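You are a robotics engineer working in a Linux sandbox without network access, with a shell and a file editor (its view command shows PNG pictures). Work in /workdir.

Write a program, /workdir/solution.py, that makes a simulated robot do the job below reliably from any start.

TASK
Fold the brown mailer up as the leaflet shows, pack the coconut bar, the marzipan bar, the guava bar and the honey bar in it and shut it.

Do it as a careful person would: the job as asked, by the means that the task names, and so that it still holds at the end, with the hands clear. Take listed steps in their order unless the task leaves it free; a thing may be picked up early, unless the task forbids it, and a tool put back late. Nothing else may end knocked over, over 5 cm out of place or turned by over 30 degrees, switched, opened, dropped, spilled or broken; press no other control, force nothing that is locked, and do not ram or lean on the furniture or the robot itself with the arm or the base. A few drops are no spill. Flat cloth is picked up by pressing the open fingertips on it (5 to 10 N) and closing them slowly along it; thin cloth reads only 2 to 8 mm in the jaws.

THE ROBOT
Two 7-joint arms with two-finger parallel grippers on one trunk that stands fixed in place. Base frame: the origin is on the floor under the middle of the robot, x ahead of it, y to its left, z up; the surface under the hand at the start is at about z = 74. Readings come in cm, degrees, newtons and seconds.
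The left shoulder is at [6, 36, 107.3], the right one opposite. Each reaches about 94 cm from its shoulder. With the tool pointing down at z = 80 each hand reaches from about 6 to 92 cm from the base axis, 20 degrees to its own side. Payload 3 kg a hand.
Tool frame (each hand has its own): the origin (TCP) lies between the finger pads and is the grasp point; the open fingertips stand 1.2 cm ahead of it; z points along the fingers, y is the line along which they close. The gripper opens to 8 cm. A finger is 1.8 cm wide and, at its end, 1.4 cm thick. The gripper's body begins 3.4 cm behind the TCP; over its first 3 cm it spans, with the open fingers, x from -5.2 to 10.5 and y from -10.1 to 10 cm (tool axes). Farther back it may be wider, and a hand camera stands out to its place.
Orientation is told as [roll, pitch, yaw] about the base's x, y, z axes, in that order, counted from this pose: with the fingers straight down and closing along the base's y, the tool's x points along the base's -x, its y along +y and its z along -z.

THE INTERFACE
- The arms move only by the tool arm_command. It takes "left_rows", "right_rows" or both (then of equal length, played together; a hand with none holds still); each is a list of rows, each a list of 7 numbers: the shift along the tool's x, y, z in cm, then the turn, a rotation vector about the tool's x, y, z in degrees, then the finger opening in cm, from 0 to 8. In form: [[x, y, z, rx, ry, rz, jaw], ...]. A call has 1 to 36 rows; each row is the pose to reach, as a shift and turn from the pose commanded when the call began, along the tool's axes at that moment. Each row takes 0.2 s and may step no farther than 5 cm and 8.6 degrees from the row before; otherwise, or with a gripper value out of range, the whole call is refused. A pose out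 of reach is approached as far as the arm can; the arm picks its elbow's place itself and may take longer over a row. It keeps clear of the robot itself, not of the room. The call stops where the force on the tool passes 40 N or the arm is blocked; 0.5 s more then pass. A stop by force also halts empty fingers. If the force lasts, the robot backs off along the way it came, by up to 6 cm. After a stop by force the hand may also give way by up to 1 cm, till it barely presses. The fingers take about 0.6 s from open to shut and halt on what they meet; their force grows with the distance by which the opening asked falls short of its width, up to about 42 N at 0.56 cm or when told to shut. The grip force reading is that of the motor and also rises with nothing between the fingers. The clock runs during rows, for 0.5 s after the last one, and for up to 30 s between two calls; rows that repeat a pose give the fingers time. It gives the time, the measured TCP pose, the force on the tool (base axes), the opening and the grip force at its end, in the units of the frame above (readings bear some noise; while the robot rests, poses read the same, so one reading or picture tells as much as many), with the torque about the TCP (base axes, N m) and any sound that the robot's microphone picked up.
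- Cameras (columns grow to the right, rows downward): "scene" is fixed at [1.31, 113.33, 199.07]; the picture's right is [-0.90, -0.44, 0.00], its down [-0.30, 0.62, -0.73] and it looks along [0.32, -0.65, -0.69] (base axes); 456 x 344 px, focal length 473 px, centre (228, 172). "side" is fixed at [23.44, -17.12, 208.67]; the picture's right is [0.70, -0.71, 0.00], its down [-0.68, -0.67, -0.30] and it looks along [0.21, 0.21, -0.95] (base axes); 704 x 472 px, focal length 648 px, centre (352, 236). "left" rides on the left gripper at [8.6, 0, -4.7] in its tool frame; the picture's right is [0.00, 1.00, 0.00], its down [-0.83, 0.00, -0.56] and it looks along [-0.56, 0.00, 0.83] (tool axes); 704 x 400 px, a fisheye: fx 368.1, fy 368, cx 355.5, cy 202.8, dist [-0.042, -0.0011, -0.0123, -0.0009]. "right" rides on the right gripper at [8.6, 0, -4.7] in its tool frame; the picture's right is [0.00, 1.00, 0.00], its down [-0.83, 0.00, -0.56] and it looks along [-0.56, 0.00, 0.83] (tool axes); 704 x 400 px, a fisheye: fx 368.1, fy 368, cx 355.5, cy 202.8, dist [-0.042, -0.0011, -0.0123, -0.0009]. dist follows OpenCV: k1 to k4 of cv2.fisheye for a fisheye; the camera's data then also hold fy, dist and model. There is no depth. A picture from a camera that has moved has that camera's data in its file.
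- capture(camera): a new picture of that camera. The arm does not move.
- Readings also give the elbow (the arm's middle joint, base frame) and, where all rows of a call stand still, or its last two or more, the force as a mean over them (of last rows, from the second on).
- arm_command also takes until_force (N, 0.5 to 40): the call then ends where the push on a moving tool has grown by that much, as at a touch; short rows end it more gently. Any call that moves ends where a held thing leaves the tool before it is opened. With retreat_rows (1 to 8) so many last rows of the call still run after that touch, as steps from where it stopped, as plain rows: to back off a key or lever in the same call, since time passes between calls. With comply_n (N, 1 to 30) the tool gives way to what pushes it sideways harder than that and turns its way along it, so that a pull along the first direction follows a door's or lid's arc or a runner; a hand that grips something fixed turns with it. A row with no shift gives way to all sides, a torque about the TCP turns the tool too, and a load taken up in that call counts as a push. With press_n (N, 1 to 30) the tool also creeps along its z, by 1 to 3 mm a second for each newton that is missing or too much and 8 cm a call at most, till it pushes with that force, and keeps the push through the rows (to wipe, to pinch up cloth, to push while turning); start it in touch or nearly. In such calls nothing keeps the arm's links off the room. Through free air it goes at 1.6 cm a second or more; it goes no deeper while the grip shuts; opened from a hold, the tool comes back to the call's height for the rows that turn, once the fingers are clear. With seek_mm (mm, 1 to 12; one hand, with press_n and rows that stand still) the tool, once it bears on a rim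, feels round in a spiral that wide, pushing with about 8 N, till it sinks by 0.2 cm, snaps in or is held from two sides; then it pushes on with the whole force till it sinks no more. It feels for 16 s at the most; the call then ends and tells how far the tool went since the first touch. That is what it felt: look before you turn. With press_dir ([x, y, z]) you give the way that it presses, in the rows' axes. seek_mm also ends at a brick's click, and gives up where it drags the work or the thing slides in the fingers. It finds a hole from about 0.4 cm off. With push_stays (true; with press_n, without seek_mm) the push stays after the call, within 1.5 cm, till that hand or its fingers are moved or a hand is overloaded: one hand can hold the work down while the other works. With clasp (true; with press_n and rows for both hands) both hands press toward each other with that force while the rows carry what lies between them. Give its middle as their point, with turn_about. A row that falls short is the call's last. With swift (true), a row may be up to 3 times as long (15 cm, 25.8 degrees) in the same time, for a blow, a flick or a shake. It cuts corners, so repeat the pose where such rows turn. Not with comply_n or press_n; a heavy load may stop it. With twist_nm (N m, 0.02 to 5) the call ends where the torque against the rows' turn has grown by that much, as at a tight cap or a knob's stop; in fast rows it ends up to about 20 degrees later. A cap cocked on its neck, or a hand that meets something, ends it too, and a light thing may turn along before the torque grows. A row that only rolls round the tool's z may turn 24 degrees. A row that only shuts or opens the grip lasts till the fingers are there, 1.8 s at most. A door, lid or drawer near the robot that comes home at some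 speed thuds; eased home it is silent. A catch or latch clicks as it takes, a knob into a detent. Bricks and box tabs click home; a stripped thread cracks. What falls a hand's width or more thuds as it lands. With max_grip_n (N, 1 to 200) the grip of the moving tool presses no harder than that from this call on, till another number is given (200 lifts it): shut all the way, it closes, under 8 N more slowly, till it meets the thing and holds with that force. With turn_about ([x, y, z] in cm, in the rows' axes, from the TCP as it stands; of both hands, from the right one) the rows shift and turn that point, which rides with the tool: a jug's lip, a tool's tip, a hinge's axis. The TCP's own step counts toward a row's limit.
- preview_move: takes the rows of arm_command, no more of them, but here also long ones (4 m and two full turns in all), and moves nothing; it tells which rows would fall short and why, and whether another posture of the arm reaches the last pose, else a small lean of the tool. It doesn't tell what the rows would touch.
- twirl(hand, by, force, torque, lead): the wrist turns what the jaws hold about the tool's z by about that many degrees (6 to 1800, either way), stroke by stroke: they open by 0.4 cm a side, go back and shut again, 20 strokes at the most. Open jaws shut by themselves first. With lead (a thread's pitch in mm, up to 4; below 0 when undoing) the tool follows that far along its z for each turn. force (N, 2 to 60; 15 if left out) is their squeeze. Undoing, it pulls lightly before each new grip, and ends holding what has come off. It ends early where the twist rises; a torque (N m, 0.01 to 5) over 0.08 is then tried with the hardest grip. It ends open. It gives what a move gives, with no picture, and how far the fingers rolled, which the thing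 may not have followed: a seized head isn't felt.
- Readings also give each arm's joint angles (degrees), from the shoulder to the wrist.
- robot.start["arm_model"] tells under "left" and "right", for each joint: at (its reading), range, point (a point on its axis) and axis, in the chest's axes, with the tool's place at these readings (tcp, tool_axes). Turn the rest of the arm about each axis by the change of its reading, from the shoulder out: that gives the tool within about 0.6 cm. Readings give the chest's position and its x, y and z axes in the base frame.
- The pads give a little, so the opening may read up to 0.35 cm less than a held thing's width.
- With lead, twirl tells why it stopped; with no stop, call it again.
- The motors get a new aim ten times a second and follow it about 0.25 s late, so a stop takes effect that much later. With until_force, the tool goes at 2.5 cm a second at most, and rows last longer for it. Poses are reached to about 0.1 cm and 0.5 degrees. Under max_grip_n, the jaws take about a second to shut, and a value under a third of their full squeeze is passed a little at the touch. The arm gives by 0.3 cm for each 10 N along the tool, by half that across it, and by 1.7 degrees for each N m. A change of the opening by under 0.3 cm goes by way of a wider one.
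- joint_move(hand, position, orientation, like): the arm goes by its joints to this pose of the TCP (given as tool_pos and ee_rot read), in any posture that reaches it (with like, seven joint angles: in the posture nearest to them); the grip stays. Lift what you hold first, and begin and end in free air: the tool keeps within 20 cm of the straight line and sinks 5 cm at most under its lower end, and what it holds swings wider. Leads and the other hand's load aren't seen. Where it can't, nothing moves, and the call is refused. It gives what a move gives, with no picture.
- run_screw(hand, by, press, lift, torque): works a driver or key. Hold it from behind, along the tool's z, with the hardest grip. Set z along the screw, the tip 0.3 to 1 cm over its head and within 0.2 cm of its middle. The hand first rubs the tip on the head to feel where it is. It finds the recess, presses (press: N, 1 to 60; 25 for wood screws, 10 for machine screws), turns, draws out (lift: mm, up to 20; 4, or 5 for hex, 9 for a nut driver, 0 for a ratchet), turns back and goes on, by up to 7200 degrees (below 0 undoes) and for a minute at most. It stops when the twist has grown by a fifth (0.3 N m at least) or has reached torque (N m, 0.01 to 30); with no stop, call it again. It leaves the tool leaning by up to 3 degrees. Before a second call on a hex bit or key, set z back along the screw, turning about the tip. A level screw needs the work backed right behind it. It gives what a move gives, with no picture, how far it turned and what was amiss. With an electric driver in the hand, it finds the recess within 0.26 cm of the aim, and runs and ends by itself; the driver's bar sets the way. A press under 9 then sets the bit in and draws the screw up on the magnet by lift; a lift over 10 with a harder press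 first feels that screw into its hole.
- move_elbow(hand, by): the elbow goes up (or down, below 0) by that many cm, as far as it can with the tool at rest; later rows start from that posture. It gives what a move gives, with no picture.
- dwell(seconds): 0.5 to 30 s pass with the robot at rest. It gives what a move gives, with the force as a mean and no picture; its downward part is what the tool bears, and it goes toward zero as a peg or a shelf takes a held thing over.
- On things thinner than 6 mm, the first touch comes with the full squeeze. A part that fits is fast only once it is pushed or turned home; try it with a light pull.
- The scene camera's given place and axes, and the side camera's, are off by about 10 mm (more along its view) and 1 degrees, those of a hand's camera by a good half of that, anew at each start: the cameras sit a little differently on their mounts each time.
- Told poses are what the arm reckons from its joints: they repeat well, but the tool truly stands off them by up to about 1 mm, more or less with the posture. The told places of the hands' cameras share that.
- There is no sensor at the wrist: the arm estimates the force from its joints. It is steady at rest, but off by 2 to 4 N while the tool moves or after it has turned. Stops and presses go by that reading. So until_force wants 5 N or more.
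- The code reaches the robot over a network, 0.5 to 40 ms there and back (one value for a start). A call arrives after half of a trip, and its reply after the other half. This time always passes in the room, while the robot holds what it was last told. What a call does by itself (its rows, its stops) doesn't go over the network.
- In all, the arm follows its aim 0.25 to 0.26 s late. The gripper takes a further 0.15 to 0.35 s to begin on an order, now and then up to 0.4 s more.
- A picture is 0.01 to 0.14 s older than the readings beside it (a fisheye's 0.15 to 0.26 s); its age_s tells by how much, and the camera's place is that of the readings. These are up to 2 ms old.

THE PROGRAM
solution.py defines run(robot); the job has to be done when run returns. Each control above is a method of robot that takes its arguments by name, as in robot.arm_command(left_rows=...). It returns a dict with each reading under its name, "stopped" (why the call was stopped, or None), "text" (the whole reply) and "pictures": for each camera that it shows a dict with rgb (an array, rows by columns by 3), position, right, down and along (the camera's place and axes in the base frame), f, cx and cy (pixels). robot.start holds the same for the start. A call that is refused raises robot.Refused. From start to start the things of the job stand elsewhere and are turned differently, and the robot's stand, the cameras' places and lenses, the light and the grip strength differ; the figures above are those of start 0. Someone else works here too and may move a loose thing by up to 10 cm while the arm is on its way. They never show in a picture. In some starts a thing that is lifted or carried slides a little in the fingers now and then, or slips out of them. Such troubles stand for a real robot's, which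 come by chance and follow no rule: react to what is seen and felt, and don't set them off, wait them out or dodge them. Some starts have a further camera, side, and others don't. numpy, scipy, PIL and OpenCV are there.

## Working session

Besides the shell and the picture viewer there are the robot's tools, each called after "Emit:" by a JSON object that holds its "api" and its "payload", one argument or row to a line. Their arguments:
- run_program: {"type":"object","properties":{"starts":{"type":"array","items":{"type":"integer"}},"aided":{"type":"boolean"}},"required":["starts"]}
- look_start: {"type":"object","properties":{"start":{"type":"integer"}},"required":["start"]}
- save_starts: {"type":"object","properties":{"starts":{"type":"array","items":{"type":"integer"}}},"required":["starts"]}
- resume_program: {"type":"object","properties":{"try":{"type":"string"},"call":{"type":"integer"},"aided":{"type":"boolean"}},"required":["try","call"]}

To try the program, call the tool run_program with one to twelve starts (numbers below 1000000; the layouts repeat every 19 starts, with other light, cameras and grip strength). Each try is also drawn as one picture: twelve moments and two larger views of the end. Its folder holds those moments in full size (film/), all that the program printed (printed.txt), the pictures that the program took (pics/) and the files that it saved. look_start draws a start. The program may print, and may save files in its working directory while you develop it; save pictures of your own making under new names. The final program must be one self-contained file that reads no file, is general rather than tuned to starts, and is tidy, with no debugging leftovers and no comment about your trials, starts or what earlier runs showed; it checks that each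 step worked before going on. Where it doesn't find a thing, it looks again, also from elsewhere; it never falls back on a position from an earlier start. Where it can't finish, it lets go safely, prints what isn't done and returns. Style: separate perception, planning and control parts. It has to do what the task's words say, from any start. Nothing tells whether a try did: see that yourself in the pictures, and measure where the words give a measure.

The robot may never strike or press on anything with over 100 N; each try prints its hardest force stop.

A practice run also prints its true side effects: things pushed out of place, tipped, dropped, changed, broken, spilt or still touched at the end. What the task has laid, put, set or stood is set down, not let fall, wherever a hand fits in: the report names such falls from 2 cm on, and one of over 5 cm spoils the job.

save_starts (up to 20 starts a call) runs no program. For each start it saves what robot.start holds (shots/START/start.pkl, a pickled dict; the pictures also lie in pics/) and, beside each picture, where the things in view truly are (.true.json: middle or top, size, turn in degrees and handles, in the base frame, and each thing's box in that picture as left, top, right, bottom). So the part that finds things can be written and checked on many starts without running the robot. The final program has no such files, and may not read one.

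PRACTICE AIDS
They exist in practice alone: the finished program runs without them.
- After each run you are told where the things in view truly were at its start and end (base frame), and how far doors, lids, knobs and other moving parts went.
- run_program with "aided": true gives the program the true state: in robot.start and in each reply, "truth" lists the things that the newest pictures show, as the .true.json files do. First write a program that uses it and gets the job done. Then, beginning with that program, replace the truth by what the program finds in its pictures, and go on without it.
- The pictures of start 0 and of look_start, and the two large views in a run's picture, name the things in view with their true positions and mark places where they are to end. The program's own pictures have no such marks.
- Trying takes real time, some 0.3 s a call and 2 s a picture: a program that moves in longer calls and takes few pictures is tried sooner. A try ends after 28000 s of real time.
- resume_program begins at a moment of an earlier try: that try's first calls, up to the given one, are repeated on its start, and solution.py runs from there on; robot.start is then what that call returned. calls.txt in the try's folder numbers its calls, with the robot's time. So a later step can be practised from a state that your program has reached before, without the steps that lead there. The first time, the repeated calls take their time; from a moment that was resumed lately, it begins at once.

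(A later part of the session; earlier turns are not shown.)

```bash
cd /workdir && cat src/b_perception.py && cat src/d_control.py && cat dev/t1.py && cat /tmp/t.py
```

```text
# ----------------------------------------------------------------------------
# Perception
# ----------------------------------------------------------------------------

# Tints are (log red/green, log green/blue), counted from the grey of the table.
CARD_TINT = vec(0.22, 0.32)
BAR_TINTS = {"coconut": vec(0.65, -0.2), "marzipan": vec(-0.36, 0.52),
             "guava": vec(1.0, 0.26), "honey": vec(0.25, 1.15)}
MOUNT_SPREAD = vec(0.5, 0.5, 0.5, 0.6, 0.6, 0.6)


def grid(xs, ys, z=TABLE_Z):
    return np.stack(np.meshgrid(xs, ys, [z], indexing="ij"), axis=-1)[:, :, 0]


class Camera:
    """What is learnt about a hand camera: its mounting error and how it sees the table."""

    def __init__(self):
        self.mount = np.zeros(6)
        self.grey = None


class View:
    """One picture from a hand camera, taken with the jaws open."""

    def __init__(self, picture, camera):
        self.picture, self.camera = picture, camera
        level = np.log(cv2.GaussianBlur(np.asarray(picture["rgb"], np.float32), (0, 0), 0.8) + 2)
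        self.light = level[..., 1]
        height, width = self.light.shape
        row, column = np.mgrid[:height, :width]
        off = np.abs(column - picture["cx"])
        fingers = (row < 0.22 * height) & (off > 0.15 * width)
        self.usable = ~fingers & (np.hypot(off, row - picture["cy"]) < 0.5 * width)
        chroma = level[..., :2] - level[..., 1:]
        if camera.grey is None:
            camera.grey = self._table_chroma(chroma)
        self.tint = chroma - camera.grey
        self.brown = np.clip(self.tint.sum(axis=2) / CARD_TINT.sum(), -0.1, 1.1)
        smooth = cv2.GaussianBlur(self.tint, (0, 0), 1.2)
        self.card = np.linalg.norm(smooth - CARD_TINT, axis=2) < 0.13
        self.grey = np.linalg.norm(smooth, axis=2) < 0.1

    def _table_chroma(self, chroma):
        """The table is the least warm of the large things in front of the robot."""
        pixels = self.project(grid(np.arange(45, 63), np.arange(-45, 46)).reshape(-1, 3))
        seen = np.column_stack([self.sample(chroma[..., i], pixels) for i in range(2)])
        seen = seen[np.isfinite(seen[:, 0])]
        warmth = seen.sum(axis=1)
        return np.median(seen[warmth < np.percentile(warmth, 10) + 0.2], axis=0)

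    def place(self):
        axes = np.column_stack([self.picture[key] for key in ("right", "down", "along")])
        mount = self.camera.mount
        return vec(*self.picture["position"]) + axes @ mount[:3], axes @ turn(*mount[3:])

    def project(self, points):
        origin, axes = self.place()
        x, y, z = np.moveaxis((points - origin) @ axes, -1, 0)
        radius = np.hypot(x, y) + 1e-9
        angle = np.minimum(np.arctan2(radius, z), 1.3)
        scale = angle * np.polyval([*self.picture["dist"][::-1], 1], angle ** 2) / radius
        return np.stack([self.picture["cx"] + self.picture["f"] * x * scale,
                         self.picture["cy"] + self.picture["fy"] * y * scale], axis=-1)

    def sample(self, image, pixels, unseen=np.nan, order=1):
        where = [pixels[..., 1], pixels[..., 0]]
        values = ndimage.map_coordinates(image.astype(np.float32), where, order=order)
        return np.where(ndimage.map_coordinates(self.usable, where, order=0), values, unseen)

    def silhouette(self, mailer):
        mask = np.zeros(self.light.shape, np.uint8)
        for outline in np.split(self.project(mailer.rims()[0]), RIM_ENDS):
            cv2.fillPoly(mask, [outline.round().astype(np.int32)], 1)
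        return mask


def search_mailer(views, mailer, reach, swing):
    """The rough pose, within `reach` and `swing` of the given one, that lies best on card."""
    points = mailer.frame.local(mailer.rims()[0][::8])
    shifts = grid(*[np.arange(-r, r + 1, 2.0) for r in reach], 0).reshape(-1, 3)
    nearness = [np.exp(-ndimage.distance_transform_edt(~ndimage.binary_opening(view.card, iterations=3)) / 8)
                for view in views]
    best = (-1, None)
    for yaw in mailer.frame.yaw + np.arange(-swing, swing + 1, 7.5):
        world = Frame(*mailer.frame.xy, yaw).world(points) + shifts[:, None]
        scores = sum(view.sample(near, view.project(world), 0.5, 0).mean(axis=1)
                     for view, near in zip(views, nearness))
        if scores.max() > best[0]:
            best = scores.max(), Frame(*mailer.frame.xy + shifts[scores.argmax(), :2], yaw)
    return mailer.placed(best[1])


Edges = namedtuple("Edges", "index face normal pixel expected")


def find_edges(view, mailer, reach):
    """For rim points on the mailer's silhouette, where the card ends in the picture."""
    points, directions, faces = mailer.rims()
    pixels = view.project(points)
    along = view.project(points + 0.1 * directions) - pixels
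    normal = along[:, ::-1] * (1, -1) / (np.linalg.norm(along, axis=1, keepdims=True) + 1e-9)
    beyond = view.project(points + 0.1 * np.cross(directions, faces)) - pixels
    normal *= np.sign((beyond * normal).sum(axis=1, keepdims=True))
    across = view.project(points + HALF_CARD * faces) - pixels
    face = np.sign((across * normal).sum(axis=1, keepdims=True))
    pixels = pixels + face * across

    def profile(image, offsets, starts=0):
        return view.sample(image, pixels[:, None] + (starts + offsets)[..., None] * normal[:, None])

    cover = profile(view.silhouette(mailer), vec(-8, -5, 2, 5, 8))
    on_outline = (np.abs(cover - (1, 1, 0, 0, 0)) < 0.5).all(axis=1)
    offsets = np.arange(-reach, reach + 1.0)
    inside = sum(profile(view.brown, offsets - gap) for gap in (2, 4, 6)) / 3
    outside = sum(profile(view.brown, offsets + gap) for gap in (2, 4, 6)) / 3
    drop = np.where((inside > 0.7) & (inside - outside > 0.4), inside - outside, 0)
    rough = offsets[(drop * (1 - 0.2 * np.abs(offsets) / reach)).argmax(axis=1)][:, None]
    close = profile(view.brown, np.arange(-5.5, 6), rough)
    high, low = close[:, :2].mean(axis=1), close[:, -2:].mean(axis=1)
    exact = rough[:, 0] - 4 + (close[:, 2:-2].sum(axis=1) - 8 * low) / np.maximum(high - low, 0.1)
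    index = np.flatnonzero(on_outline & (drop.max(axis=1) > 0) & (high - low > 0.4))
    found = pixels + exact[:, None] * normal
    return Edges(index, face[index], normal[index], found[index], on_outline.sum())


def fit_mailer(views, guess, loose=(), calibrate=False):
    """Fit the mailer's outline to the views; returns it and the share of outline matched.

    `loose` gives the creases to fit too, each with how uncertain it is. With `calibrate`
    the cameras' mounting errors are fitted as well, and kept.
    """
    loose = dict(loose)
    cameras = list(dict.fromkeys(view.camera for view in views)) if calibrate else []
    spread = np.concatenate([[5, 5, 20], list(loose.values()), *[MOUNT_SPREAD] * len(cameras)])

    def build(values):
        for camera, mount in zip(cameras, values[3 + len(loose):].reshape(-1, 6)):
            camera.mount = mount
        folds = {name: guess.folds[name] + change for name, change in zip(loose, values[3:])}
        return guess.folded(folds).placed(guess.frame.moved(*values[:3]))

    def misses(values):
        points, _, faces = build(values).rims()
        return np.concatenate([
            ((view.project(points[e.index] + HALF_CARD * e.face * faces[e.index]) - e.pixel)
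             * e.normal).sum(axis=1) for view, e in zip(views, edges)])

    def residuals(values):
        miss = misses(values) / tolerance
        return np.r_[tolerance * np.sign(miss) * np.sqrt(np.log1p(miss ** 2)), 2 * values / spread]

    values = np.zeros(len(spread))
    for reach, tolerance in ((24, 6.0), (14, 3.0), (8, 1.5), (5, 1.0)):
        edges = [find_edges(view, build(values), reach) for view in views]
        values = least_squares(residuals, values, x_scale=spread, max_nfev=8).x
    matched = (np.abs(misses(values)) < 3).sum()
    return build(values), matched / max(sum(e.expected for e in edges), 40)


# ----------------------------------------------------------------------------
# Control
# ----------------------------------------------------------------------------

FINGERS_DOWN = np.diag([-1.0, 1, -1])
ROWS_PER_CALL = 36
LEAST_SPIN = {LEFT: -180.0, RIGHT: -125.0}


def lean_and_spin(rot, side):
    """Split a hand's orientation, with the spin counted within that wrist's range."""
    axis = np.cross(rot[:, 2], [0, 0, 1])
    size = np.linalg.norm(axis)
    lean = axis / max(size, 1e-9) * np.degrees(np.arctan2(size, -rot[2, 2]))
    x = turn(*lean).T @ rot[:, 0]
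    spin = np.degrees(np.arctan2(-x[1], -x[0]))
    return vec(lean[0], lean[1], (spin - LEAST_SPIN[side]) % 360 + LEAST_SPIN[side])


def pose_numbers(pose, side):
    return np.r_[pose.pos, lean_and_spin(pose.rot, side), pose.jaw]


def numbers_pose(n):
    return Pose(n[:3], turn(n[3], n[4], 0) @ turn(0, 0, n[5]) @ FINGERS_DOWN, n[6])


def command_row(start, pose):
    shift = start.rot.T @ (pose.pos - start.pos)
    rotvec = Rotation.from_matrix(start.rot.T @ pose.rot).as_rotvec(degrees=True)
    return [float(value) for value in (*shift, *rotvec, np.clip(pose.jaw, 0, 8))]


class Arms:
    """Plays planned moves and keeps track of what each hand was last told."""

    def __init__(self, robot):
        self.robot = robot
        self.reading = robot.start
        self.aim = {side: self.pose(side) for side in SIDES}
        self.clicks = 0

    def width(self, side):
        return float(self.reading[HAND[side] + "_gripper_width"])

    def force(self, side):
        return vec(*self.reading[HAND[side] + "_force"])

    def pose(self, side):
        rot = Rotation.from_euler("xyz", self.reading[HAND[side] + "_ee_rot"], degrees=True)
        return Pose(vec(*self.reading[HAND[side] + "_tool_pos"]),
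                    rot.as_matrix() @ FINGERS_DOWN, self.width(side))

    def do(self, *moves):
        """Play moves in turn; False if a guarded one touched something and ended them."""
        for move in moves:
            if not self._play(self._rows(move), move.options):
                return False
            if move.settle:
                self._adopt(move.paths)
        return True

    def _adopt(self, sides):
        for side in sides:
            self.aim[side] = self.pose(side)._replace(jaw=self.aim[side].jaw)

    def _rows(self, move):
        """Cut a move's legs into rows; the hands pass their waypoints together."""
        now = {side: pose_numbers(self.aim[side], side) for side in move.paths}
        rows = {side: [] for side in move.paths}
        for leg in range(max(map(len, move.paths.values()))):
            goal = {}
            for side, path in move.paths.items():
                pose = path[min(leg, len(path) - 1)]
                jaw = now[side][6] if pose.jaw is None else pose.jaw
                goal[side] = pose_numbers(pose._replace(jaw=jaw), side)
            changes = np.array([goal[side] - now[side] for side in goal])
            count = int(np.ceil(max(1, np.linalg.norm(changes[:, :3], axis=1).max() / move.step,
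                                    np.linalg.norm(changes[:, 3:6], axis=1).max() / move.swing)))
            for side in goal:
                rows[side] += map(numbers_pose, np.linspace(now[side], goal[side], count + 1)[1:])
            now = goal
        wait = max(move.wait, 2 * move.settle)
        return {side: poses + poses[-1:] * wait for side, poses in rows.items()}

    def _play(self, rows, options):
        while any(rows.values()):
            sent = {side: poses[:ROWS_PER_CALL] for side, poses in rows.items()}
            before = dict(self.aim)
            self.reading = self.robot.arm_command(**options, **{
                HAND[side] + "_rows": [command_row(before[side], pose) for pose in poses]
                for side, poses in sent.items()})
            self.aim.update({side: poses[-1] for side, poses in sent.items()})
            text, stopped = self.reading["text"], self.reading["stopped"]
            self.clicks += "click" in text
            if stopped:
                self._adopt(SIDES)
                if "left the tool" not in stopped:
                    if "until_force" in options:
                        return False
                    raise Trouble("the arm was stopped: " + stopped)
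                # Card that springs off a finger ends the call too and relaxes both
                # hands, so the idle hand is sent back to its aim with the other rows.
                row = re.search(r"stopped in row (\d+)", text)
                done = int(row.group(1)) if row else ROWS_PER_CALL
                rows = {side: poses[done:] or poses[-1:] for side, poses in rows.items()}
                count = max(map(len, rows.values()))
                rows = {side: rows.get(side, [before[side]] * count) for side in SIDES}
                continue
            for side, poses in sent.items():
                if re.search(HAND[side] + r" hand[^\n]*short by", text):
                    self._adopt([side])
                    last = len(rows[side]) <= ROWS_PER_CALL
                    if last and np.linalg.norm(self.aim[side].pos - poses[-1].pos) > 1.0:
                        raise Trouble(f"the {HAND[side]} hand could not reach its place")
            rows = {side: poses[ROWS_PER_CALL:] for side, poses in rows.items()}
        return True
import pickle,time,sys
for f in 'a_geometry','b_perception': exec(open(f'src/{f}.py').read())
np.set_printoptions(precision=2,suppress=True,linewidth=200)
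R={}
for k in (2,7,16,17):
    D=pickle.load(open(f'runs/040_start{k}/views.pkl','rb')); T={t['name']:t for d in D for t in d[3]}
    m=T['brown mailer']; ax=np.array(T['brown mailer back wall']['axis']); yaw=m['yaw']+wrap(np.degrees(np.arctan2(ax[1],ax[0]))-m['yaw'],180)
    F=Frame(*m['centre'][:2],yaw); cams={s:Camera() for s in SIDES}
    Vs=[View(d[2],cams[d[1]]) for d in D]
    err=lambda M:np.r_[F.local(M.frame.origin)[:2],wrap(M.frame.yaw-F.yaw)]
    t=time.time(); M=search_mailer(Vs[2:4],Mailer(Frame(54,-6,0)),(26,32),180); print(k,'search',err(M),round(time.time()-t,1))
    t=time.time(); M,q=fit_mailer(Vs[:4],M,calibrate=True); print('cal4',err(M),round(q,2),cams[-1].mount,cams[1].mount,round(time.time()-t,1))
    M,q=fit_mailer(Vs[:6],M,calibrate=True); print('cal6',err(M),round(q,2),cams[-1].mount,cams[1].mount)
    print('  single',*[err(fit_mailer([v],M)[0]) for v in Vs[4:]])
    M,q=fit_mailer(Vs,M,calibrate=True); print('cal8',err(M),round(q,2),cams[-1].mount,cams[1].mount)
    P,Dr,N=M.rims()
    for v in Vs[4:]:
        e=find_edges(v,M,5); p=P[e.index]+HALF_CARD*e.face*N[e.index]; o=np.cross(Dr,N)[e.index]
        sc=((v.project(p+.1*o)-v.project(p))*e.normal).sum(1)*10
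        for i,r,f in zip(e.index,((e.pixel-v.project(p))*e.normal).sum(1)/sc,e.face[:,0]): R.setdefault(i,[]).append((r,f))
a=np.concatenate(list(R.values())); print('top',np.median(a[a[:,1]>0,0]),'bottom',np.median(a[a[:,1]<0,0]))
P,Dr,N=Mailer(Frame(0,0,0)).rims(); o=np.cross(Dr,N); S=26; im=np.full((37*S,23*S,3),255,np.uint8)
px=lambda p:(int(abs(p[0])*S),int((25.5-p[1])*S))
for pn in PANELS: cv2.polylines(im,[np.array([px(c) for c in pn.corners])],True,(0,0,0))
for i,r in R.items():
    if len(r)>3: cv2.circle(im,px(P[i]+o[i]*np.median(np.array(r)[:,0])),2,(0,0,255) if P[i][0]>0 else (255,0,0),-1)
cv2.imwrite('v/a.png',im)

class Move:
    def __init__(self, paths, step=4.0, swing=7.3, wait=0, settle=False, **options):
        self.paths = {side: [path] if isinstance(path, Pose) else list(path) for side, path in paths.items()}
        self.step, self.swing, self.wait, self.settle = step, swing, wait, settle
        self.options = options
import pickle
def run(robot):
    a=Arms(robot); W=Frame(50,0,-90); D=[]; T={}
    def snap(tag):
        for s in SIDES:
            r=robot.capture(camera=HAND[s]); D.append((tag,s,r['pictures'][HAND[s]],r.get('truth')))
            T.update({t['name']:t for t in r['truth']})
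        pickle.dump(D,open('views.pkl','wb'))
    a.do(Move({s:W.hand((20*s,-2,32),-90,(0,22),jaw=8) for s in SIDES},settle=True)); snap('B')
    a.do(Move({s:W.hand((24*s,0,34),outward(s)) for s in SIDES},settle=True)); snap('A')
    m=T['brown mailer']; C=Frame(*Frame(*m['centre'][:2],m['yaw']).moved(0,3).xy*.7+.3*W.xy,-90)
    a.do(Move({s:C.hand((14*s,0,18),outward(s)) for s in SIDES},settle=True)); snap('C')
    a.do(Move({s:C.hand((15*s,-7,14),45*s-90) for s in SIDES},settle=True)); snap('D')
```

```bash
cd /workdir && cat dev/lib1.py
```

```text
import numpy as np, cv2, json, pickle, builtins, os
from scipy.spatial.transform import Rotation as Rot
def print(*a, **k):
    with open('log.txt', 'a') as f: builtins.print(*a, file=f, **k)
def variant(): return int(os.getcwd().split('start')[-1].split('_')[0]) // 19
R0 = np.diag([-1., 1., -1.])
def rpy2R(rpy): return Rot.from_euler('xyz', rpy, degrees=True).as_matrix() @ R0
def V(*a): return np.array(a, float)
def rv(*a): return Rot.from_rotvec(a, degrees=True).as_matrix()
def cs(a): return V(np.cos(np.radians(a)), np.sin(np.radians(a)))
H = ('left', 'right')
class Halt(Exception): pass
def split(R, h):
    up = -R[:, 2]; ax = np.cross([0, 0, 1], up); s = np.linalg.norm(ax)
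    sw = ax / max(s, 1e-9) * np.degrees(np.arctan2(s, up[2]))
    x = rv(*sw).T @ R[:, 0]; psi = np.degrees(np.arctan2(-x[1], -x[0]))
    lo = -180 if h == 'left' else -125
    return V(sw[0], sw[1], (psi - lo) % 360 + lo)
def join(q): return rv(q[0], q[1], 0) @ rv(0, 0, q[2]) @ R0
class Bot:
    def __init__(s, robot):
        s.r = robot; s.last = robot.start; s.cmd = {}; s.n = 0; s.strict = 1
        for h in H: s.sync(h, True)
    def meas(s, h): return V(*s.last[h + '_tool_pos']), rpy2R(s.last[h + '_ee_rot'])
    def sync(s, h, jaw=False):
        p, R = s.meas(h)
        s.cmd[h] = (p, R, float(np.clip(s.last[h + '_gripper_width'], 0, 8)) if jaw else s.cmd[h][2])
    def snap(s, *cams):
        for c in cams: s.r.capture(camera=c); s.n += 1
    def play(s, paths, **kw):
        import re
        n = len(next(iter(paths.values()))); i = 0; keep = dict(s.cmd); paths = dict(paths)
        while i < n:
            a = {}
            for h, path in paths.items():
                p0, Q, _ = s.cmd[h]
                a[h + '_rows'] = [[*map(float, Q.T @ (p - p0)), *map(float, Rot.from_matrix(Q.T @ R).as_rotvec(degrees=True)), float(j)] for p, R, j in path[i:i + 36]]
            s.last = s.r.arm_command(**a, **kw); s.n += 1
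            odd = [l[:200] for l in s.last['text'].split('\n') if not l.startswith(('clock', 'left_', 'right_', 'chest', 'left joints', 'right joints')) and 'stops so far' not in l and 'mean' not in l]
            if odd: print('  !!', s.n, odd)
            for h, path in paths.items():
                s.cmd[h] = path[i:i + 36][-1]
                if 'press_n' in kw or 'comply_n' in kw or any('short' in l and h in l for l in odd): s.sync(h)
            if s.last['stopped']:
                for h in H: s.sync(h)
                if 'left the tool' in s.last['stopped']:
                    i = min(i + int(re.search(r'stopped in row (\d+)', s.last['text']).group(1)), n - 1)
                    for h in H: paths.setdefault(h, [keep[h]] * n)
                    continue
                if 'until_force' not in kw and s.strict: print(s.last['left_force'], s.last['right_force'], angles(s.last)); raise Halt()
                break
            i += 36
        return s.last
    def go(s, left=None, right=None, v=4., w=8., hold=0, sync=False, **kw):
        tg = {h: (t if isinstance(t, list) else [t]) for h, t in zip(H, (left, right)) if t is not None}
        paths = {h: [] for h in tg}; cur = {h: s.cmd[h] for h in tg}
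        for k in range(max(len(t) for t in tg.values())):
            nx = {}; n = 1
            for h in tg:
                t = tuple(tg[h][min(k, len(tg[h]) - 1)]) + (None,) * 3
                nx[h] = tuple(cur[h][i] if t[i] is None else t[i] for i in range(3))
                n = max(n, int(np.ceil(np.linalg.norm(nx[h][0] - cur[h][0]) / v)), int(np.ceil(np.linalg.norm(split(cur[h][1], h) - split(nx[h][1], h)) * 1.1 / w)))
            for h in tg:
                a, b = cur[h], nx[h]; qa, qb = split(a[1], h), split(b[1], h)
                for i in range(1, n + 1):
                    f = i / n
                    paths[h].append((a[0] + (b[0] - a[0]) * f, join(qa + (qb - qa) * f), a[2] + (b[2] - a[2]) * f))
            cur = nx
        for h in tg: paths[h] += [paths[h][-1]] * (hold or 2 * sync)
        r = s.play(paths, **kw)
        if sync:
            for h in tg: s.sync(h)
        return r
    def up(s, h, dz, jaw=None, dx=0, dy=0): return (s.cmd[h][0] + V(dx, dy, dz), None, jaw)
SHORT = {'front wall':'F','back wall':'B','lid':'L','tuck flap':'T','left front ear':'lfe','right front ear':'rfe','left back ear':'lbe','right back ear':'rbe','left outer wall':'lo','right outer wall':'ro','left wall top':'lt','right wall top':'rt','left inner wall':'li','right inner wall':'ri','left lid wing':'lw','right lid wing':'rw'}
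def tr(r): return {t['name']: t for t in r.get('truth', [])}
def angles(r): return {SHORT[n[13:]]: t['now'] for n, t in tr(r).items() if 'now' in t}
class Frame:
    def __init__(s, x, y, yaw, z=74.): s.o = V(x, y, z); s.R = rv(0, 0, yaw); s.yaw = yaw
    def p(s, *a): return s.o + s.R @ V(*a)
    def inv(s, p): return s.R.T @ (V(*p) - s.o)
    def at(s, p, az, lean=(0, 0), pt=(0, 0), jaw=None):
        R = s.R @ rv(-lean[1], lean[0], 0) @ rv(0, 0, az) @ np.diag([1., -1, -1])
        return (s.p(*p) - R @ V(pt[0], pt[1], 1.2), R, jaw)
def true_frame(r):
    t = tr(r); m = t['brown mailer']; ys = [m['yaw']]
    for n, off in (('front wall', 0), ('back wall', 0), ('lid', 0), ('tuck flap', 0), ('left outer wall', 90), ('right outer wall', 90), ('left inner wall', 90), ('right inner wall', 90)):
        if 'brown mailer ' + n in t:
            a = t['brown mailer ' + n]['axis']; ys.append(m['yaw'] + (np.degrees(np.arctan2(a[1], a[0])) + off - m['yaw'] + 90) % 180 - 90)
    return Frame(m['centre'][0], m['centre'][1], np.mean(ys))
def rep(b, F, tag='', hs=H):
    r = b.last; m = tr(r).get('brown mailer', {})
    s = ' '.join(f"{h[0]}f{np.round(F.R.T@V(*r[h+'_force'])).astype(int).tolist()}j{r[h+'_gripper_width']:.2f}e{r[h+'_elbow'][1]:.0f}" for h in hs)
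    c = np.round(F.inv(m['centre']) - V(0, 0, .1), 1).tolist() if m else ''
    print(f"#{b.n}", tag, f"{s}|{c}".replace(', ', ','), f"y{m.get('yaw', 0) - F.yaw:.0f} t{m.get('tilt')}|", ' '.join(f'{k}={v:.0f}' for k, v in sorted(angles(r).items()) if abs(v) > .6))
def run(robot):
    try: main(robot)
    except Halt:
        print('HALT'); robot.capture(camera='left'); robot.capture(camera='right')
def wall_grip(F, s, x, z=.6, jaw=0, lean=0, pitch=0, dz=0, y=-5.15, dy=0):
    p, R, j = F.at((x, y, z), 0 if s > 0 else -180, (s * lean, 0), (0, 0), jaw)
    Q = rv(*(F.R[:, 0] * pitch)); o = F.p(0, -5.15, .15)
    return (o + Q @ (p - o) + F.R @ V(0, dy, dz), Q @ R, j)
```

```bash
cd /workdir && for f in s1 s2 s3 s4 s5 s6; do echo "#### $f"; cat dev/$f.py; done; cat dev/last.sh
```

```text
#### s1
def drag(b, goal):
    for it in range(6):
        F = true_frame(b.last); c = F.p(0, 1.5, 0); g = goal.p(0, 1.5, 0)
        turn = (goal.yaw - F.yaw + 180) % 360 - 180
        if abs(turn) < 2.5 and np.linalg.norm(g - c) < .7: return
        turn = np.clip(turn, -60, 60)
        def pair(f, z):
            G = Frame(*(c + (g - c) * f)[:2], -90 + turn * (f - .5))
            return dict(left=G.at((-10, 0, z), -180, (-15, 0), (.9, 0), 0), right=G.at((10, 0, z), 0, (15, 0), (.9, 0), 0))
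        def seq(*ps): return {h: [p[h] for p in ps] for h in H}
        b.go(**seq(pair(0, 8), pair(0, 1.5)), sync=True)
        b.go(**pair(0, -.1), v=.5, hold=2); rep(b, goal, 'press')
        b.go(**seq(*[pair(f, -.1) for f in np.linspace(0, 1, 7)[1:]]), v=.8, w=4); rep(b, goal, 'dragged')
        b.go(**pair(1, 8))
def front(b):
    F = true_frame(b.last)
    hold = lambda z, y=0: F.at((0, y, z), 90, (0, 22), (.9, 0), 4)
    def lift(a, r=4.0):
        p = V(-5.15, .15) + r * cs(180 - a) + .15 * cs(270 - a)
        return F.at((0, *p), -90, (0, -32), (-.9, 0), 4)
    def tip(y, z): return F.at((0, y, z), -90, (0, -32), (-.9, 0), 4)
    b.go(left=F.at((-22, -8, 12), -90), right=F.at((14, 4, 12), 90, (0, 22)))
    b.go(left=tip(-11.5, 8), right=hold(8, 3))
    b.go(left=tip(-11, -1.6), right=hold(1.5), sync=True)
    b.go(right=hold(-.65), v=.5, hold=2); rep(b, F, 'hold')
    def edge(a, d):
        e = V(-5.15, .15) + 4.85 * cs(180 - a) + .15 * cs(270 - a)
        return tip(*(e + d * cs(-58)))
    b.go(left=edge(0, 1.9), v=.5)
    for A in ([5, 10, 15], [20, 30, 40], [50, 60, 70, 80, 90, 100]):
        b.go(left=[edge(a, 1.9 - a / 100) for a in A], v=.6); rep(b, F, A[-1])
    b.snap('left', 'right')
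    b.go(left=[edge(a, .9) for a in (80, 60, 45)] + [tip(-10, 3), tip(-12, 8)], v=1.5); rep(b, F, 'rel')
    b.go(right=hold(8, 3)); b.go(left=F.at((-20, -8, 14), -90), right=F.at((22, 4, 14), 0), sync=True); rep(b, F, 'end')
#### s2
def back1(b):
    F = true_frame(b.last)
    g = lambda **k: wall_grip(F, -1, -3, **k)
    hold = lambda z: F.at((6, 8.8, z), 60, 28 * cs(60), (.9, 0), 0)
    b.go(right=F.at((16, 12, 12), 60, jaw=0), left=[F.at((-10, -8, 14), -180, jaw=8), g(z=7, y=-7.2, jaw=8)], sync=True)
    b.go(left=g(y=-7.2, jaw=8), v=1.5, hold=1)
    b.go(left=[g(y=-7.2, jaw=3), g()], v=.5, hold=5); rep(b, F, 'grip')
    b.go(right=[hold(5), hold(1.5)], sync=True); b.go(right=hold(-.6), v=.4, hold=1)
    def arc(a): return g(dy=10.3 - 10.3 * cs(a)[0], dz=10.3 * cs(a)[1], pitch=-a * .35)
    for A in ([5, 10, 20], [30, 40, 50, 62]):
        b.go(left=[arc(a) for a in A], v=1); rep(b, F, A[-1])
    b.go(left=[arc(a) for a in (50, 40, 30)], v=2); rep(b, F, 'rel')
    b.go(right=[hold(2), F.at((20, 14, 6), 60, 20 * cs(60)), F.at((26, 4, 12), 0)]); rep(b, F, 'off')
    b.go(left=[arc(a) for a in (20, 10, 3)], v=2); b.go(left=g(), v=.3); rep(b, F, 'down')
    b.go(left=g(jaw=8), hold=5); b.go(left=[g(z=1, y=-7.2, jaw=8), g(z=9, y=-7.2, jaw=8)], v=2, sync=True); rep(b, F, 'let go')
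def back2(b):
    F = true_frame(b.last)
    def lid(a, out=0):
        d = np.interp(a, [60, 90], [2., 0])
        e = V(5.15, .15 - d) + 16 * cs(a) + .15 * cs(a - 90)
        return F.at((6.8 + out, *e), 0, (34, 0), (-.9, 1.4), 0)
    def wall(a, out=0):
        e = V(5.15, .15) + 4.2 * cs(a) + (.15 + out) * cs(a - 90)
        t = np.interp(a, [90, 170], [38, 5])
        return F.at((-2, *e), 90, (0, t), (-.9, 0), 4)
    hold = lambda z: F.at((-18.3, 0, z), -180, (-18, 0), (.9, 0), 5.5)
    b.go(right=[F.at((22, 14, 12), 0, jaw=0), lid(17, 7)], left=[hold(9), hold(2.5)], sync=True); b.go(left=hold(-.6), v=.4, hold=1)
    for A in ([17, 30, 40, 50, 60, 70, 80, 90], [100, 110, 120, 130, 138]):
        b.go(right=[lid(a) for a in A], v=2); rep(b, F, A[-1])
    b.go(right=[lid(a) for a in (130, 115, 100, 85, 70, 60)] + [lid(60, 9)], v=3); rep(b, F, 'rel')
    b.go(right=[F.at((14, 18, 10), 90, (0, 25), jaw=4), F.at((-2, 16, 5), 90, (0, 30)), wall(65, 2.5)], sync=True); rep(b, F, 'behind')
    for A in ([70, 85, 100, 115, 130], [140, 150, 160], [168], [176], [182]):
        b.go(right=[wall(a) for a in A], v=.7 if A[0] < 160 else .3, w=4); rep(b, F, A[-1])
    b.go(right=[wall(a) for a in (160, 140, 120, 100, 80)] + [wall(70, 4)], v=1.5); rep(b, F, 'rel')
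    b.go(right=[F.at((24, 12, 10), 90, (0, 20)), F.at((26, 0, 16), 0)], left=[hold(6), F.at((-22, -6, 14), -180)], sync=True); rep(b, F, 'end')
#### s3
def hand(s): return H[s > 0]
def take_wall(b, F, s):
    h = hand(s); g = lambda **k: wall_grip(F, s, 7.3 * s, **k)
    b.go(**{h: [F.at((20 * s, -10, 12), 90 * s - 90, jaw=8), g(z=7, y=-7.5, jaw=8)]}, sync=True)
    b.go(**{h: g(y=-7.5, jaw=8)}, v=1.5, hold=1)
    b.go(**{h: [g(y=-7.5, jaw=3.5), g()]}, v=.5, hold=5); rep(b, F, 'grip')
def take_upright(b, F, s):
    h = hand(s); g = lambda **k: wall_grip(F, s, 7.3 * s, **k)
    b.go(**{h: [F.at((18 * s, -8, 11), 90 * s - 90, jaw=3), g(z=7, jaw=3)]}, sync=True)
    b.go(**{h: g(jaw=3)}, v=1.5, hold=1)
    b.go(**{h: g()}, hold=3); rep(b, F, 'grip')
def drop_wall(b, F, s):
    h = hand(s); g = lambda **k: wall_grip(F, s, 7.3 * s, **k)
    b.go(**{h: g(jaw=3)}, hold=2); b.go(**{h: [g(z=7, y=-6, jaw=3), F.at((18 * s, -9, 11), 90 * s - 90)]}, v=2.5, sync=True); rep(b, F, 'let go')
def ears(b, F, s):
    h = hand(s); az = 90 * s - 90
    def spot(e, front, half, r=3.2, z=2.8):
        u = cs(e); n = cs(e - 90); p = r * u + (.15 + np.abs(n) @ half) * n
        return V(s * (9.5 + p[0]), p[1] - 5.15 if front > 0 else 6.5 - p[1], z)
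    A = lambda p, t: F.at(p, az, (s * t, 0), (0, -4.7 * s), 8)
    hf = V(.87, .7); up = V(0, 0, 3.5)
    b.go(**{h: [A(spot(-25, 1, hf) + 2 * up, 20), A(spot(-25, 1, hf), 20)]}, sync=True)
    b.go(**{h: [A(spot(e, 1, hf), 20) for e in range(0, 166, 15)]}, v=1, hold=1); rep(b, F, 'fe')
    b.go(**{h: [A(spot(e, 1, hf), 20) for e in (135, 105, 75)] + [A(V(s * 13.5, -2.5, 6.5), 25), A(V(s * 13.5, 8.8, 6.5), 33), A(V(s * 13.3, 8.8, 3), 33)]}, v=2); rep(b, F, 'behind')
    b.go(**{h: [A(spot(e, -1, hf, 3.4, 3), 33) for e in range(0, 76, 15)]}, v=1, hold=1); rep(b, F, 'be1')
    B = lambda p: F.at(p, -90, (0, -30), (0, 4.7 * s), 8); hf = V(.7, .8)
    b.go(**{h: [A(V(s * 17, 4.5, 3.5), 30), A(V(s * 20, 2, 8), 15), B(V(s * 18, 3, 6)), B(V(s * 15.5, 6, 2.8))]}, v=2.5, sync=True); rep(b, F, 'beside')
    b.go(**{h: [B(spot(e, -1, hf)) for e in range(45, 166, 15)]}, v=1, hold=1); rep(b, F, 'be2')
    b.go(**{h: [B(spot(e, -1, hf)) for e in (135, 105, 75)] + [B(V(s * 14, 2.5, 7)), F.at((s * 22, 0, 10), -90, jaw=0)]}, v=2, sync=True); rep(b, F, 'ears')
def preraise(b, F, s):
    h, o = hand(s), hand(-s); g = lambda **k: wall_grip(F, -s, -7.3 * s, **k)
    def P(x, z, t=35): return F.at((s * x, 0, z), 90 * s - 90, (s * t, 0), (-.9, 0), 0)
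    def flap(a):
        t = np.interp(a, [30, 70], [35, 25])
        return P(*(V(9.85, .15) + 10.4 * cs(a) + .15 * cs(a - 90) - 2 * cs(90 - t)), t)
    b.go(**{o: [g(dz=.5), g(dz=8.5, pitch=36)], h: [P(24, 9, 20), P(22.5, 4.2)]}, v=2, w=7); rep(b, F, 'lifted')
    b.go(**{h: P(18.9, 4.2)}, v=1.5); rep(b, F, 'under')
    b.go(**{o: g(dz=.6), h: flap(33)}, v=1, w=5); b.go(**{o: g(dz=-.2)}, v=.25); rep(b, F, 'down')
    b.go(**{h: [flap(a) for a in (42, 51, 60, 70)]}, v=1); rep(b, F, 'raised')
    b.go(**{h: [flap(55), flap(42), P(21, 7, 25), P(22, 11, 5)]}, v=2.5, sync=True); rep(b, F, 'off')
def vpress(b, F, s):
    h = hand(s); P = lambda y, z: F.at((s * 9.9, y, z), 45 * s - 90, (s * 12, 0), (0, 0), 0)
    def on(a, d):
        u, w = 3.3, 4.05 - d; c, n = cs(90 - a)
        return P(5.15 - (u * c - w * n) - 1.3, .15 + u * n + w * c)
    b.go(**{h: [F.at((s * 16, -2, 11), 45 * s - 90), P(2.9, 7)]}, sync=True); b.snap(h)
    b.go(**{h: on(60, .3)}, v=.5); rep(b, F, 'touch')
    b.go(**{h: [on(a, .3) for a in (70, 80, 91)]}, v=.4, hold=1); rep(b, F, 'erect')
    b.go(**{h: P(0, 3.2)}, v=.3, hold=1); rep(b, F, 'seated'); b.snap(h)
def roll(b, F, s):
    h = hand(s)
    def P(x, z, jaw=8, pad=False): return F.at((s * x, -1, z), -90, (0, -5), (0, s * (jaw / 2 + (0 if pad else 1.4))), jaw)
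    flap = lambda a: P(*(V(9.85, -.85) + 10.4 * cs(a) + .15 * cs(a - 90)), 0)
    b.go(**{h: [P(21.5, 11, 0), P(21.2, 1.2, 0)]}, sync=True); rep(b, F, 'beside')
    b.go(**{h: [flap(a) for a in (12, 18, 27, 35, 45, 55, 65, 75, 85, 93)]}, v=1); rep(b, F, 93)
    def over(a):
        x, z = V(9.5, 5.1) + 4.3 * cs(a) + .15 * cs(a - 90)
        return P(x, z, 9.3 - x)
    b.go(**{h: [over(a) for a in (105, 120, 135, 150, 165, 178)]}, v=.5, hold=1); rep(b, F, 178)
    for j, z in ((3.6, 4.25), (3.2, 3.3), (2.6, 2.5), (2.2, 2.45), (1.8, 2.45), (1.45, 2.5), (1.1, 2.5), (.8, 2.5)):
        b.go(**{h: P(9.53 - j / 2 if j < 1.2 else 10.1 - j, z, j, True)}, v=.3, hold=2); rep(b, F, j)
    b.go(**{h: P(8.95, 2.5, 1.15, True)}, hold=2); b.go(**{h: P(8.95, .1, 1.15, True)}, v=.25, hold=1); rep(b, F, 'pressed')
    b.go(**{h: (None, None, 3)}, hold=2); b.go(**{h: [b.up(h, 7), F.at((s * 22, -5, 12), -90)]}, sync=True); rep(b, F, 'open')
#### s4
def pack(b, F, bars):
    for k, (c, yaw) in enumerate(bars):
        if c is None: continue
        s = -1 if c[1] > F.o[1] else 1; h = hand(s); col = -1 if k < 2 else 1; back = k % 2 == 0
        G = Frame(c[0], c[1], (yaw + 180) % 180 - 180)
        off = -.7 if back else 0; lean = (0, -8 if back else 0); z = .72 if back else .5
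        P = lambda z, j: G.at((0, off, z), -90, lean, jaw=j)
        Q = lambda y, z, j=0: F.at((3.3 * col, y + off, z + .3), -90, lean, jaw=j)
        b.go(**{h: [F.at((s * 20, -4, 20), -90, jaw=8), P(21, 8), P(5, 8)]}, sync=True)
        t = tr(b.last)[('coconut', 'marzipan', 'guava', 'honey')[k] + ' bar']; print(t['centre']); G = Frame(*t['centre'][:2], (t['yaw'] + 180) % 180 - 180)
        b.go(**{h: [P(5, 8), P(z, 8)]}, v=2, hold=1); b.go(**{h: P(z, 0)}, hold=2); rep(b, F, 'bar')
        y = 1.1 if back else -2.6
        b.go(**{h: [P(21, 0), F.at((s * 18, -4, 20), -90), Q(y - 2 * back, 9), Q(y - 2 * back, 3)]}, sync=True)
        b.go(**{h: [Q(y, z + .15)] + ([] if back else [Q(-1.25, z + .15)])}, v=.6); y = y if back else -1.25
        b.go(**{h: Q(y, z)}, hold=1); rep(b, F, 'set')
        b.go(**{h: Q(y, z, 6.5)}, hold=3); b.go(**{h: [Q(y, 2.5, 6.5), Q(y - 2 * back, 3, 6.5)]}, v=1.5)
        if k == 1:
            N = lambda x, z: F.at((x, .4, z), -90, (0, -9), (0, 1.4), 0)
            b.go(**{h: [N(-1, 3.3)]}, hold=3); b.go(**{h: [N(.5, 3.3), N(.5, 1.15), N(-1.45, 1.15), N(0, 1.15), N(0, 3.3)]}, v=.8); rep(b, F, 'nudged')
        b.go(**{h: F.at((3.3 * col, -2, 10), -90, (0, -8))}, hold=2); b.snap(h)
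        print({n: (np.round(F.inv(t['centre']), 1).tolist(), t['yaw']) for n, t in tr(b.last).items() if n.endswith('bar')})
        if k % 2: b.go(**{h: F.at((s * 24, -5, 14), -90)})

def crease_tuck(b, F):
    P = lambda y, z, x=5.5: F.at((x, y, z), 0, (25, 0), (.9, -4), 8)
    arc = lambda a: P(*(V(3.4, 14.6) + 3.5 * cs(90 + a) + .15 * cs(a)))
    b.go(right=[F.at((24, -2, 22), 0, jaw=8), P(7, 21.5), P(7, 18.2)], sync=True)
    for A in ([0, 15, 30, 45], [60, 75, 90, 108]):
        b.go(right=[arc(a) for a in A], v=.7, hold=1); rep(b, F, A[-1])
    b.snap('right'); b.go(right=[arc(70), arc(30), P(5, 20), P(8, 20, 20)], v=2); rep(b, F, 'tuck')
def crease_wing(b, F, s):
    h = hand(s); P = lambda x, y, j, z=10.5: F.at((s * x, y, z), 90 * s - 90, (55 * s, 0), (0, s * (j / 2 + .7)), j)
    def arc(e, j):
        n = cs(e - 90); p = 3 * cs(e) + (.15 + np.abs(n) @ V(.52, .7)) * n
        return P(8.7 + p[0], 5.15 - p[1], j)
    b.go(**{h: [P(20, 7.5, 0, 14), P(12.2, 7.5, 0)]}, sync=True); rep(b, F, 'behind')
    b.go(**{h: [arc(e, 0) for e in range(0, 61, 15)] + [arc(60, j) for j in np.linspace(1, 5, 5)]}, v=.8, hold=1); rep(b, F, 60)
    b.go(**{h: [arc(e, 5) for e in range(75, 136, 15)] + [P(6.5, 3, 2.6), P(6.5, 4.3, 0)]}, v=.6, hold=3); rep(b, F, 'pinch'); b.snap(h)
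    b.go(**{h: P(6.5, .2, 8)}, hold=4); b.go(**{h: [P(13, .2, 8, 13)]}); rep(b, F, 'wing'); b.snap(h)
def shut(b, F):
    W = lambda z: F.at((10.1, -3.8, z), 0, (12, 0), (0, -4.7), 8)
    b.go(right=[F.at((20, -5, 14), 0), W(9), W(6)], sync=True); b.go(right=W(4.45), v=.3, hold=1); rep(b, F, 'held')
    b.go(left=(None, None, 3), hold=2); b.go(left=[wall_grip(F, -1, -7.3, z=7, y=-6, jaw=3), F.at((-20, -8, 13), -180)], sync=True); crease_wing(b, F, -1)
    def lid(a, out=0, x=-6.8):
        e = V(5.15, 5.03) + 4.5 * cs(90 + a) + (.15 + out) * cs(a)
        return F.at((x, *e), -180, (-np.interp(a, [40, 65], [52, 33]), 0), (.9, -1.4), 0)
    b.go(left=[lid(0, 2.5, -14), lid(0, 2.5)], sync=True)
    for A in ([0, 10, 20, 30], [40, 50, 60, 70]):
        b.go(left=[lid(a) for a in A], v=.5, w=4); rep(b, F, A[-1])
    b.snap('left', 'right')
    T = lambda y, z=5.5: F.at((5.5, y, z), -90, (0, -15), (-.9, 4.7), 8)
    b.go(right=[W(7), F.at((20, -10, 9), -45), T(-11)], sync=True); rep(b, F, 'front'); b.snap('right')
    def both(t):
        r = abs(9.72 + 4.3 * np.exp(1j * np.radians(t))); o = np.degrees(np.angle(9.72 + 4.3 * np.exp(1j * np.radians(t))))
        pol = np.degrees(np.arccos(1.4 / r))
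        return lid(pol - o), T(5.15 - r * cs(pol)[1] + .1)
    for A in ([45, 55, 65, 75], [85, 95, 105]):
        b.go(left=[both(t)[0] for t in A], right=[both(t)[1] for t in A], v=.5); rep(b, F, A[-1])
    b.snap('left', 'right')
    b.go(left=[lid(a) for a in (65, 73)], v=.2); rep(b, F, 'in')
    b.go(left=[lid(a) for a in (80, 90)], right=[T(-6), T(-9)], v=.3); rep(b, F, 90)
    b.go(left=lid(90, -.4), v=.2, hold=2); rep(b, F, 'pressed'); b.snap('left', 'right')
    b.go(left=lid(90, 8)); rep(b, F, 'free'); b.last = b.r.dwell(seconds=5); rep(b, F, 'free'); b.snap('left', 'right')
#### s5
def lean_grip(b, F, s):
    h = hand(s); g = lambda **k: wall_grip(F, s, 7 * s, lean=18, **k)
    b.go(**{h: [F.at((22 * s, -9, 12), 90 * s - 90, (18 * s, 0), jaw=3), g(z=7, y=-9), g(z=7, y=-5.4, jaw=3), g(z=1.9, y=-5.4, jaw=3)]}, sync=True); b.go(**{h: g(z=1.9)}, hold=3); b.go(**{h: g(z=1.7)}, v=.2); rep(b, F, 'grip')
def lean_drop(b, F, s):
    h = hand(s); g = lambda **k: wall_grip(F, s, 7 * s, lean=18, **k)
    b.go(**{h: (None, None, 3)}, hold=2); b.go(**{h: [g(z=7, y=-6, jaw=3), g(z=8, y=-10, jaw=3), F.at((22 * s, -10, 13), 90 * s - 90)]}, sync=True); rep(b, F, 'drop')
def overfold_tuck(b, F):
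    P = lambda y, z, j: F.at((0, y, z), 0, (0, 0), (0, j / 2), j)
    def arc(a):
        y, z = V(5.2, 14.7) + (4.3 * cs(90 + a) + V(1.0, .1) if a <= 90 else 3.3 * cs(90 + a) + .15 * cs(a))
        return P(y, z, max(5.5 - y, 3.6 if a <= 90 else 0))
    b.go(right=[F.at((20, -4, 22), 0), P(3.5, 21, 3.6)], sync=True)
    for A in ([40, 55, 70, 90], [110, 130, 150, 170]):
        b.go(right=[arc(a) for a in A], v=.6, hold=1); rep(b, F, A[-1])
    b.go(right=P(5.1, 11.6, 0), hold=3); rep(b, F, 'pinch')
    b.go(right=[arc(150), arc(130), arc(110), P(1.9, 17, 3.6)], v=.7); rep(b, F, 'set'); b.snap('right')
def roof(F, L, T, g=3.4, d=0):
    h = g / (np.tan(np.radians(min(L, 89.9))) + np.tan(np.radians(180 - L - T)))
    y, z = V(5.25, 5.03) + (9.87 - h / cs(min(L, 89.9))[0]) * cs(90 + L) + (.15 - d) * cs(L)
    return F.at((0, y, z), 0, (0, 0), (0, -g / 2), g)
def close_roof(b, F):
    T = lambda L: np.interp(L, [0, 20, 45, 65, 80, 90], [112, 105, 97, 97, 92, 90])
    for A in ([0], [8, 15], [22, 30], [38, 45], [52, 60], [64], [68], [72], [80], [86], [90]):
        b.go(right=[roof(F, a, T(a)) for a in A], v=.5, hold=1); rep(b, F, A[-1])
        if A[-1] in (30, 64, 72): b.snap('left')
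    for d in (.3, .6):
        b.go(right=roof(F, 90, 90, d=d), v=.2, hold=1); rep(b, F, d)
    b.go(right=b.up('right', 8)); rep(b, F, 'free'); b.last = b.r.dwell(seconds=8); rep(b, F, 'free'); b.snap('left', 'right')
#### s6
def mid_path(F, s):
    az = 90 * s - 90
    return [F.at((s * 18, -14, 12), az, (0, -10), jaw=3.5), F.at((4 * s, -10, 6.3), az, (0, -18), jaw=3.5), F.at((4 * s, -5.6, 6.3), az, (0, -18), jaw=3.5), F.at((4 * s, -5.4, 4), az, (0, -12), jaw=3.5), F.at((4 * s, -5.3, 2.6), az, (0, -5), jaw=3.5)]
def mid_grip(b, F, s):
    h = hand(s); p = mid_path(F, s)
    b.go(**{h: p[:3]}, sync=True); b.go(**{h: p[2:]}, v=1.5); b.go(**{h: (None, None, 0)}, hold=3); b.go(**{h: b.up(h, -.3)}, v=.2); rep(b, F, 'grip')
def mid_drop(b, F, s):
    h = hand(s); p = mid_path(F, s)
    b.go(**{h: (None, None, 3.5)}, hold=2); b.go(**{h: p[-2::-1]}, v=2.5, sync=True); rep(b, F, 'drop')
def close_lid(b, F, x=-2):
    u = lambda a: cs(90 + a)
    def hinge(L): return V(np.interp(L, [10, 35], [5.3, 5.6]), 5.03)
    def tuck(L, T, phi=15, j=4.3):
        outer = L + T < 90 + phi; d = 3.5 if outer else 2.1
        y, z = hinge(L) + 9.72 * u(L) + d * u(L + T) + .15 * cs(L + T)
        return F.at((x, y, z), -180, (0, -phi), (0, -j / 2 - 1.4 * outer), j)
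    def lid(L, j, c=5.5, phi=15, d=0):
        y, z = hinge(L) + c * u(L) + (.15 - d) * cs(L)
        return F.at((x, y, z), -180, (0, -phi), (0, j / 2), j)
    back = lambda y, z, X=0: F.at((X, y, z), 90, (0, 34), (-.9, 0), 8)
    b.go(right=[F.at((28, 0, 14), 0, jaw=8), back(12, 8, 26)])
    p = tuck(0, 40); b.go(left=[F.at((-20, 0, 23), -180, jaw=4.3), (p[0] + F.R @ V(0, 1.5, 4), p[1]), (p[0] + F.R @ V(0, 1.5, 0), p[1])], sync=True); rep(b, F, 'behind')
    b.go(left=[tuck(*a) for a in ((0, 40), (3, 52), (7, 65), (12, 78), (20, 86), (35, 73), (50, 60))], v=.6, hold=1); rep(b, F, 20)
    b.go(right=[back(9, 4.2, 16), back(8, 4.2)], sync=True); b.go(right=back(5.7, 4.2), v=.5); rep(b, F, 'backed')
    for A in ([(51, 72), (52, 85)], [(54, 98), (56, 110)], [(62, 110), (68, 108)], [(74, 106)]):
        b.go(left=[tuck(*a) for a in A], v=.5, hold=1); rep(b, F, A[-1][:2])
    b.snap('left')
    b.go(left=[lid(75, 5.4), lid(77, 6.8)], v=.2, hold=2); rep(b, F, 'handed')
    b.go(right=[back(9, 6), back(12, 10, 24)])
    for L, d in ((83, 0), (90, 0), (90, .3)):
        b.go(left=lid(L, 6.8, d=d), v=.2, hold=1); rep(b, F, L)
    b.go(left=b.up('left', 8)); rep(b, F, 'free'); b.last = b.r.dwell(seconds=8); rep(b, F, 'free'); b.snap('left')
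cd /workdir; n=$(ls runs | tail -1 | cut -d_ -f1); for d in runs/${n}_*; do echo $d; sed -E 's/ (l|r)(be|fe|i|o|t)=(89|90)//g' $d/log.txt; grep -A12 Traceback $d/printed.txt; ls $d/pics | grep png | grep -v ^000 | tr '\n' ' '; echo; done; date
```

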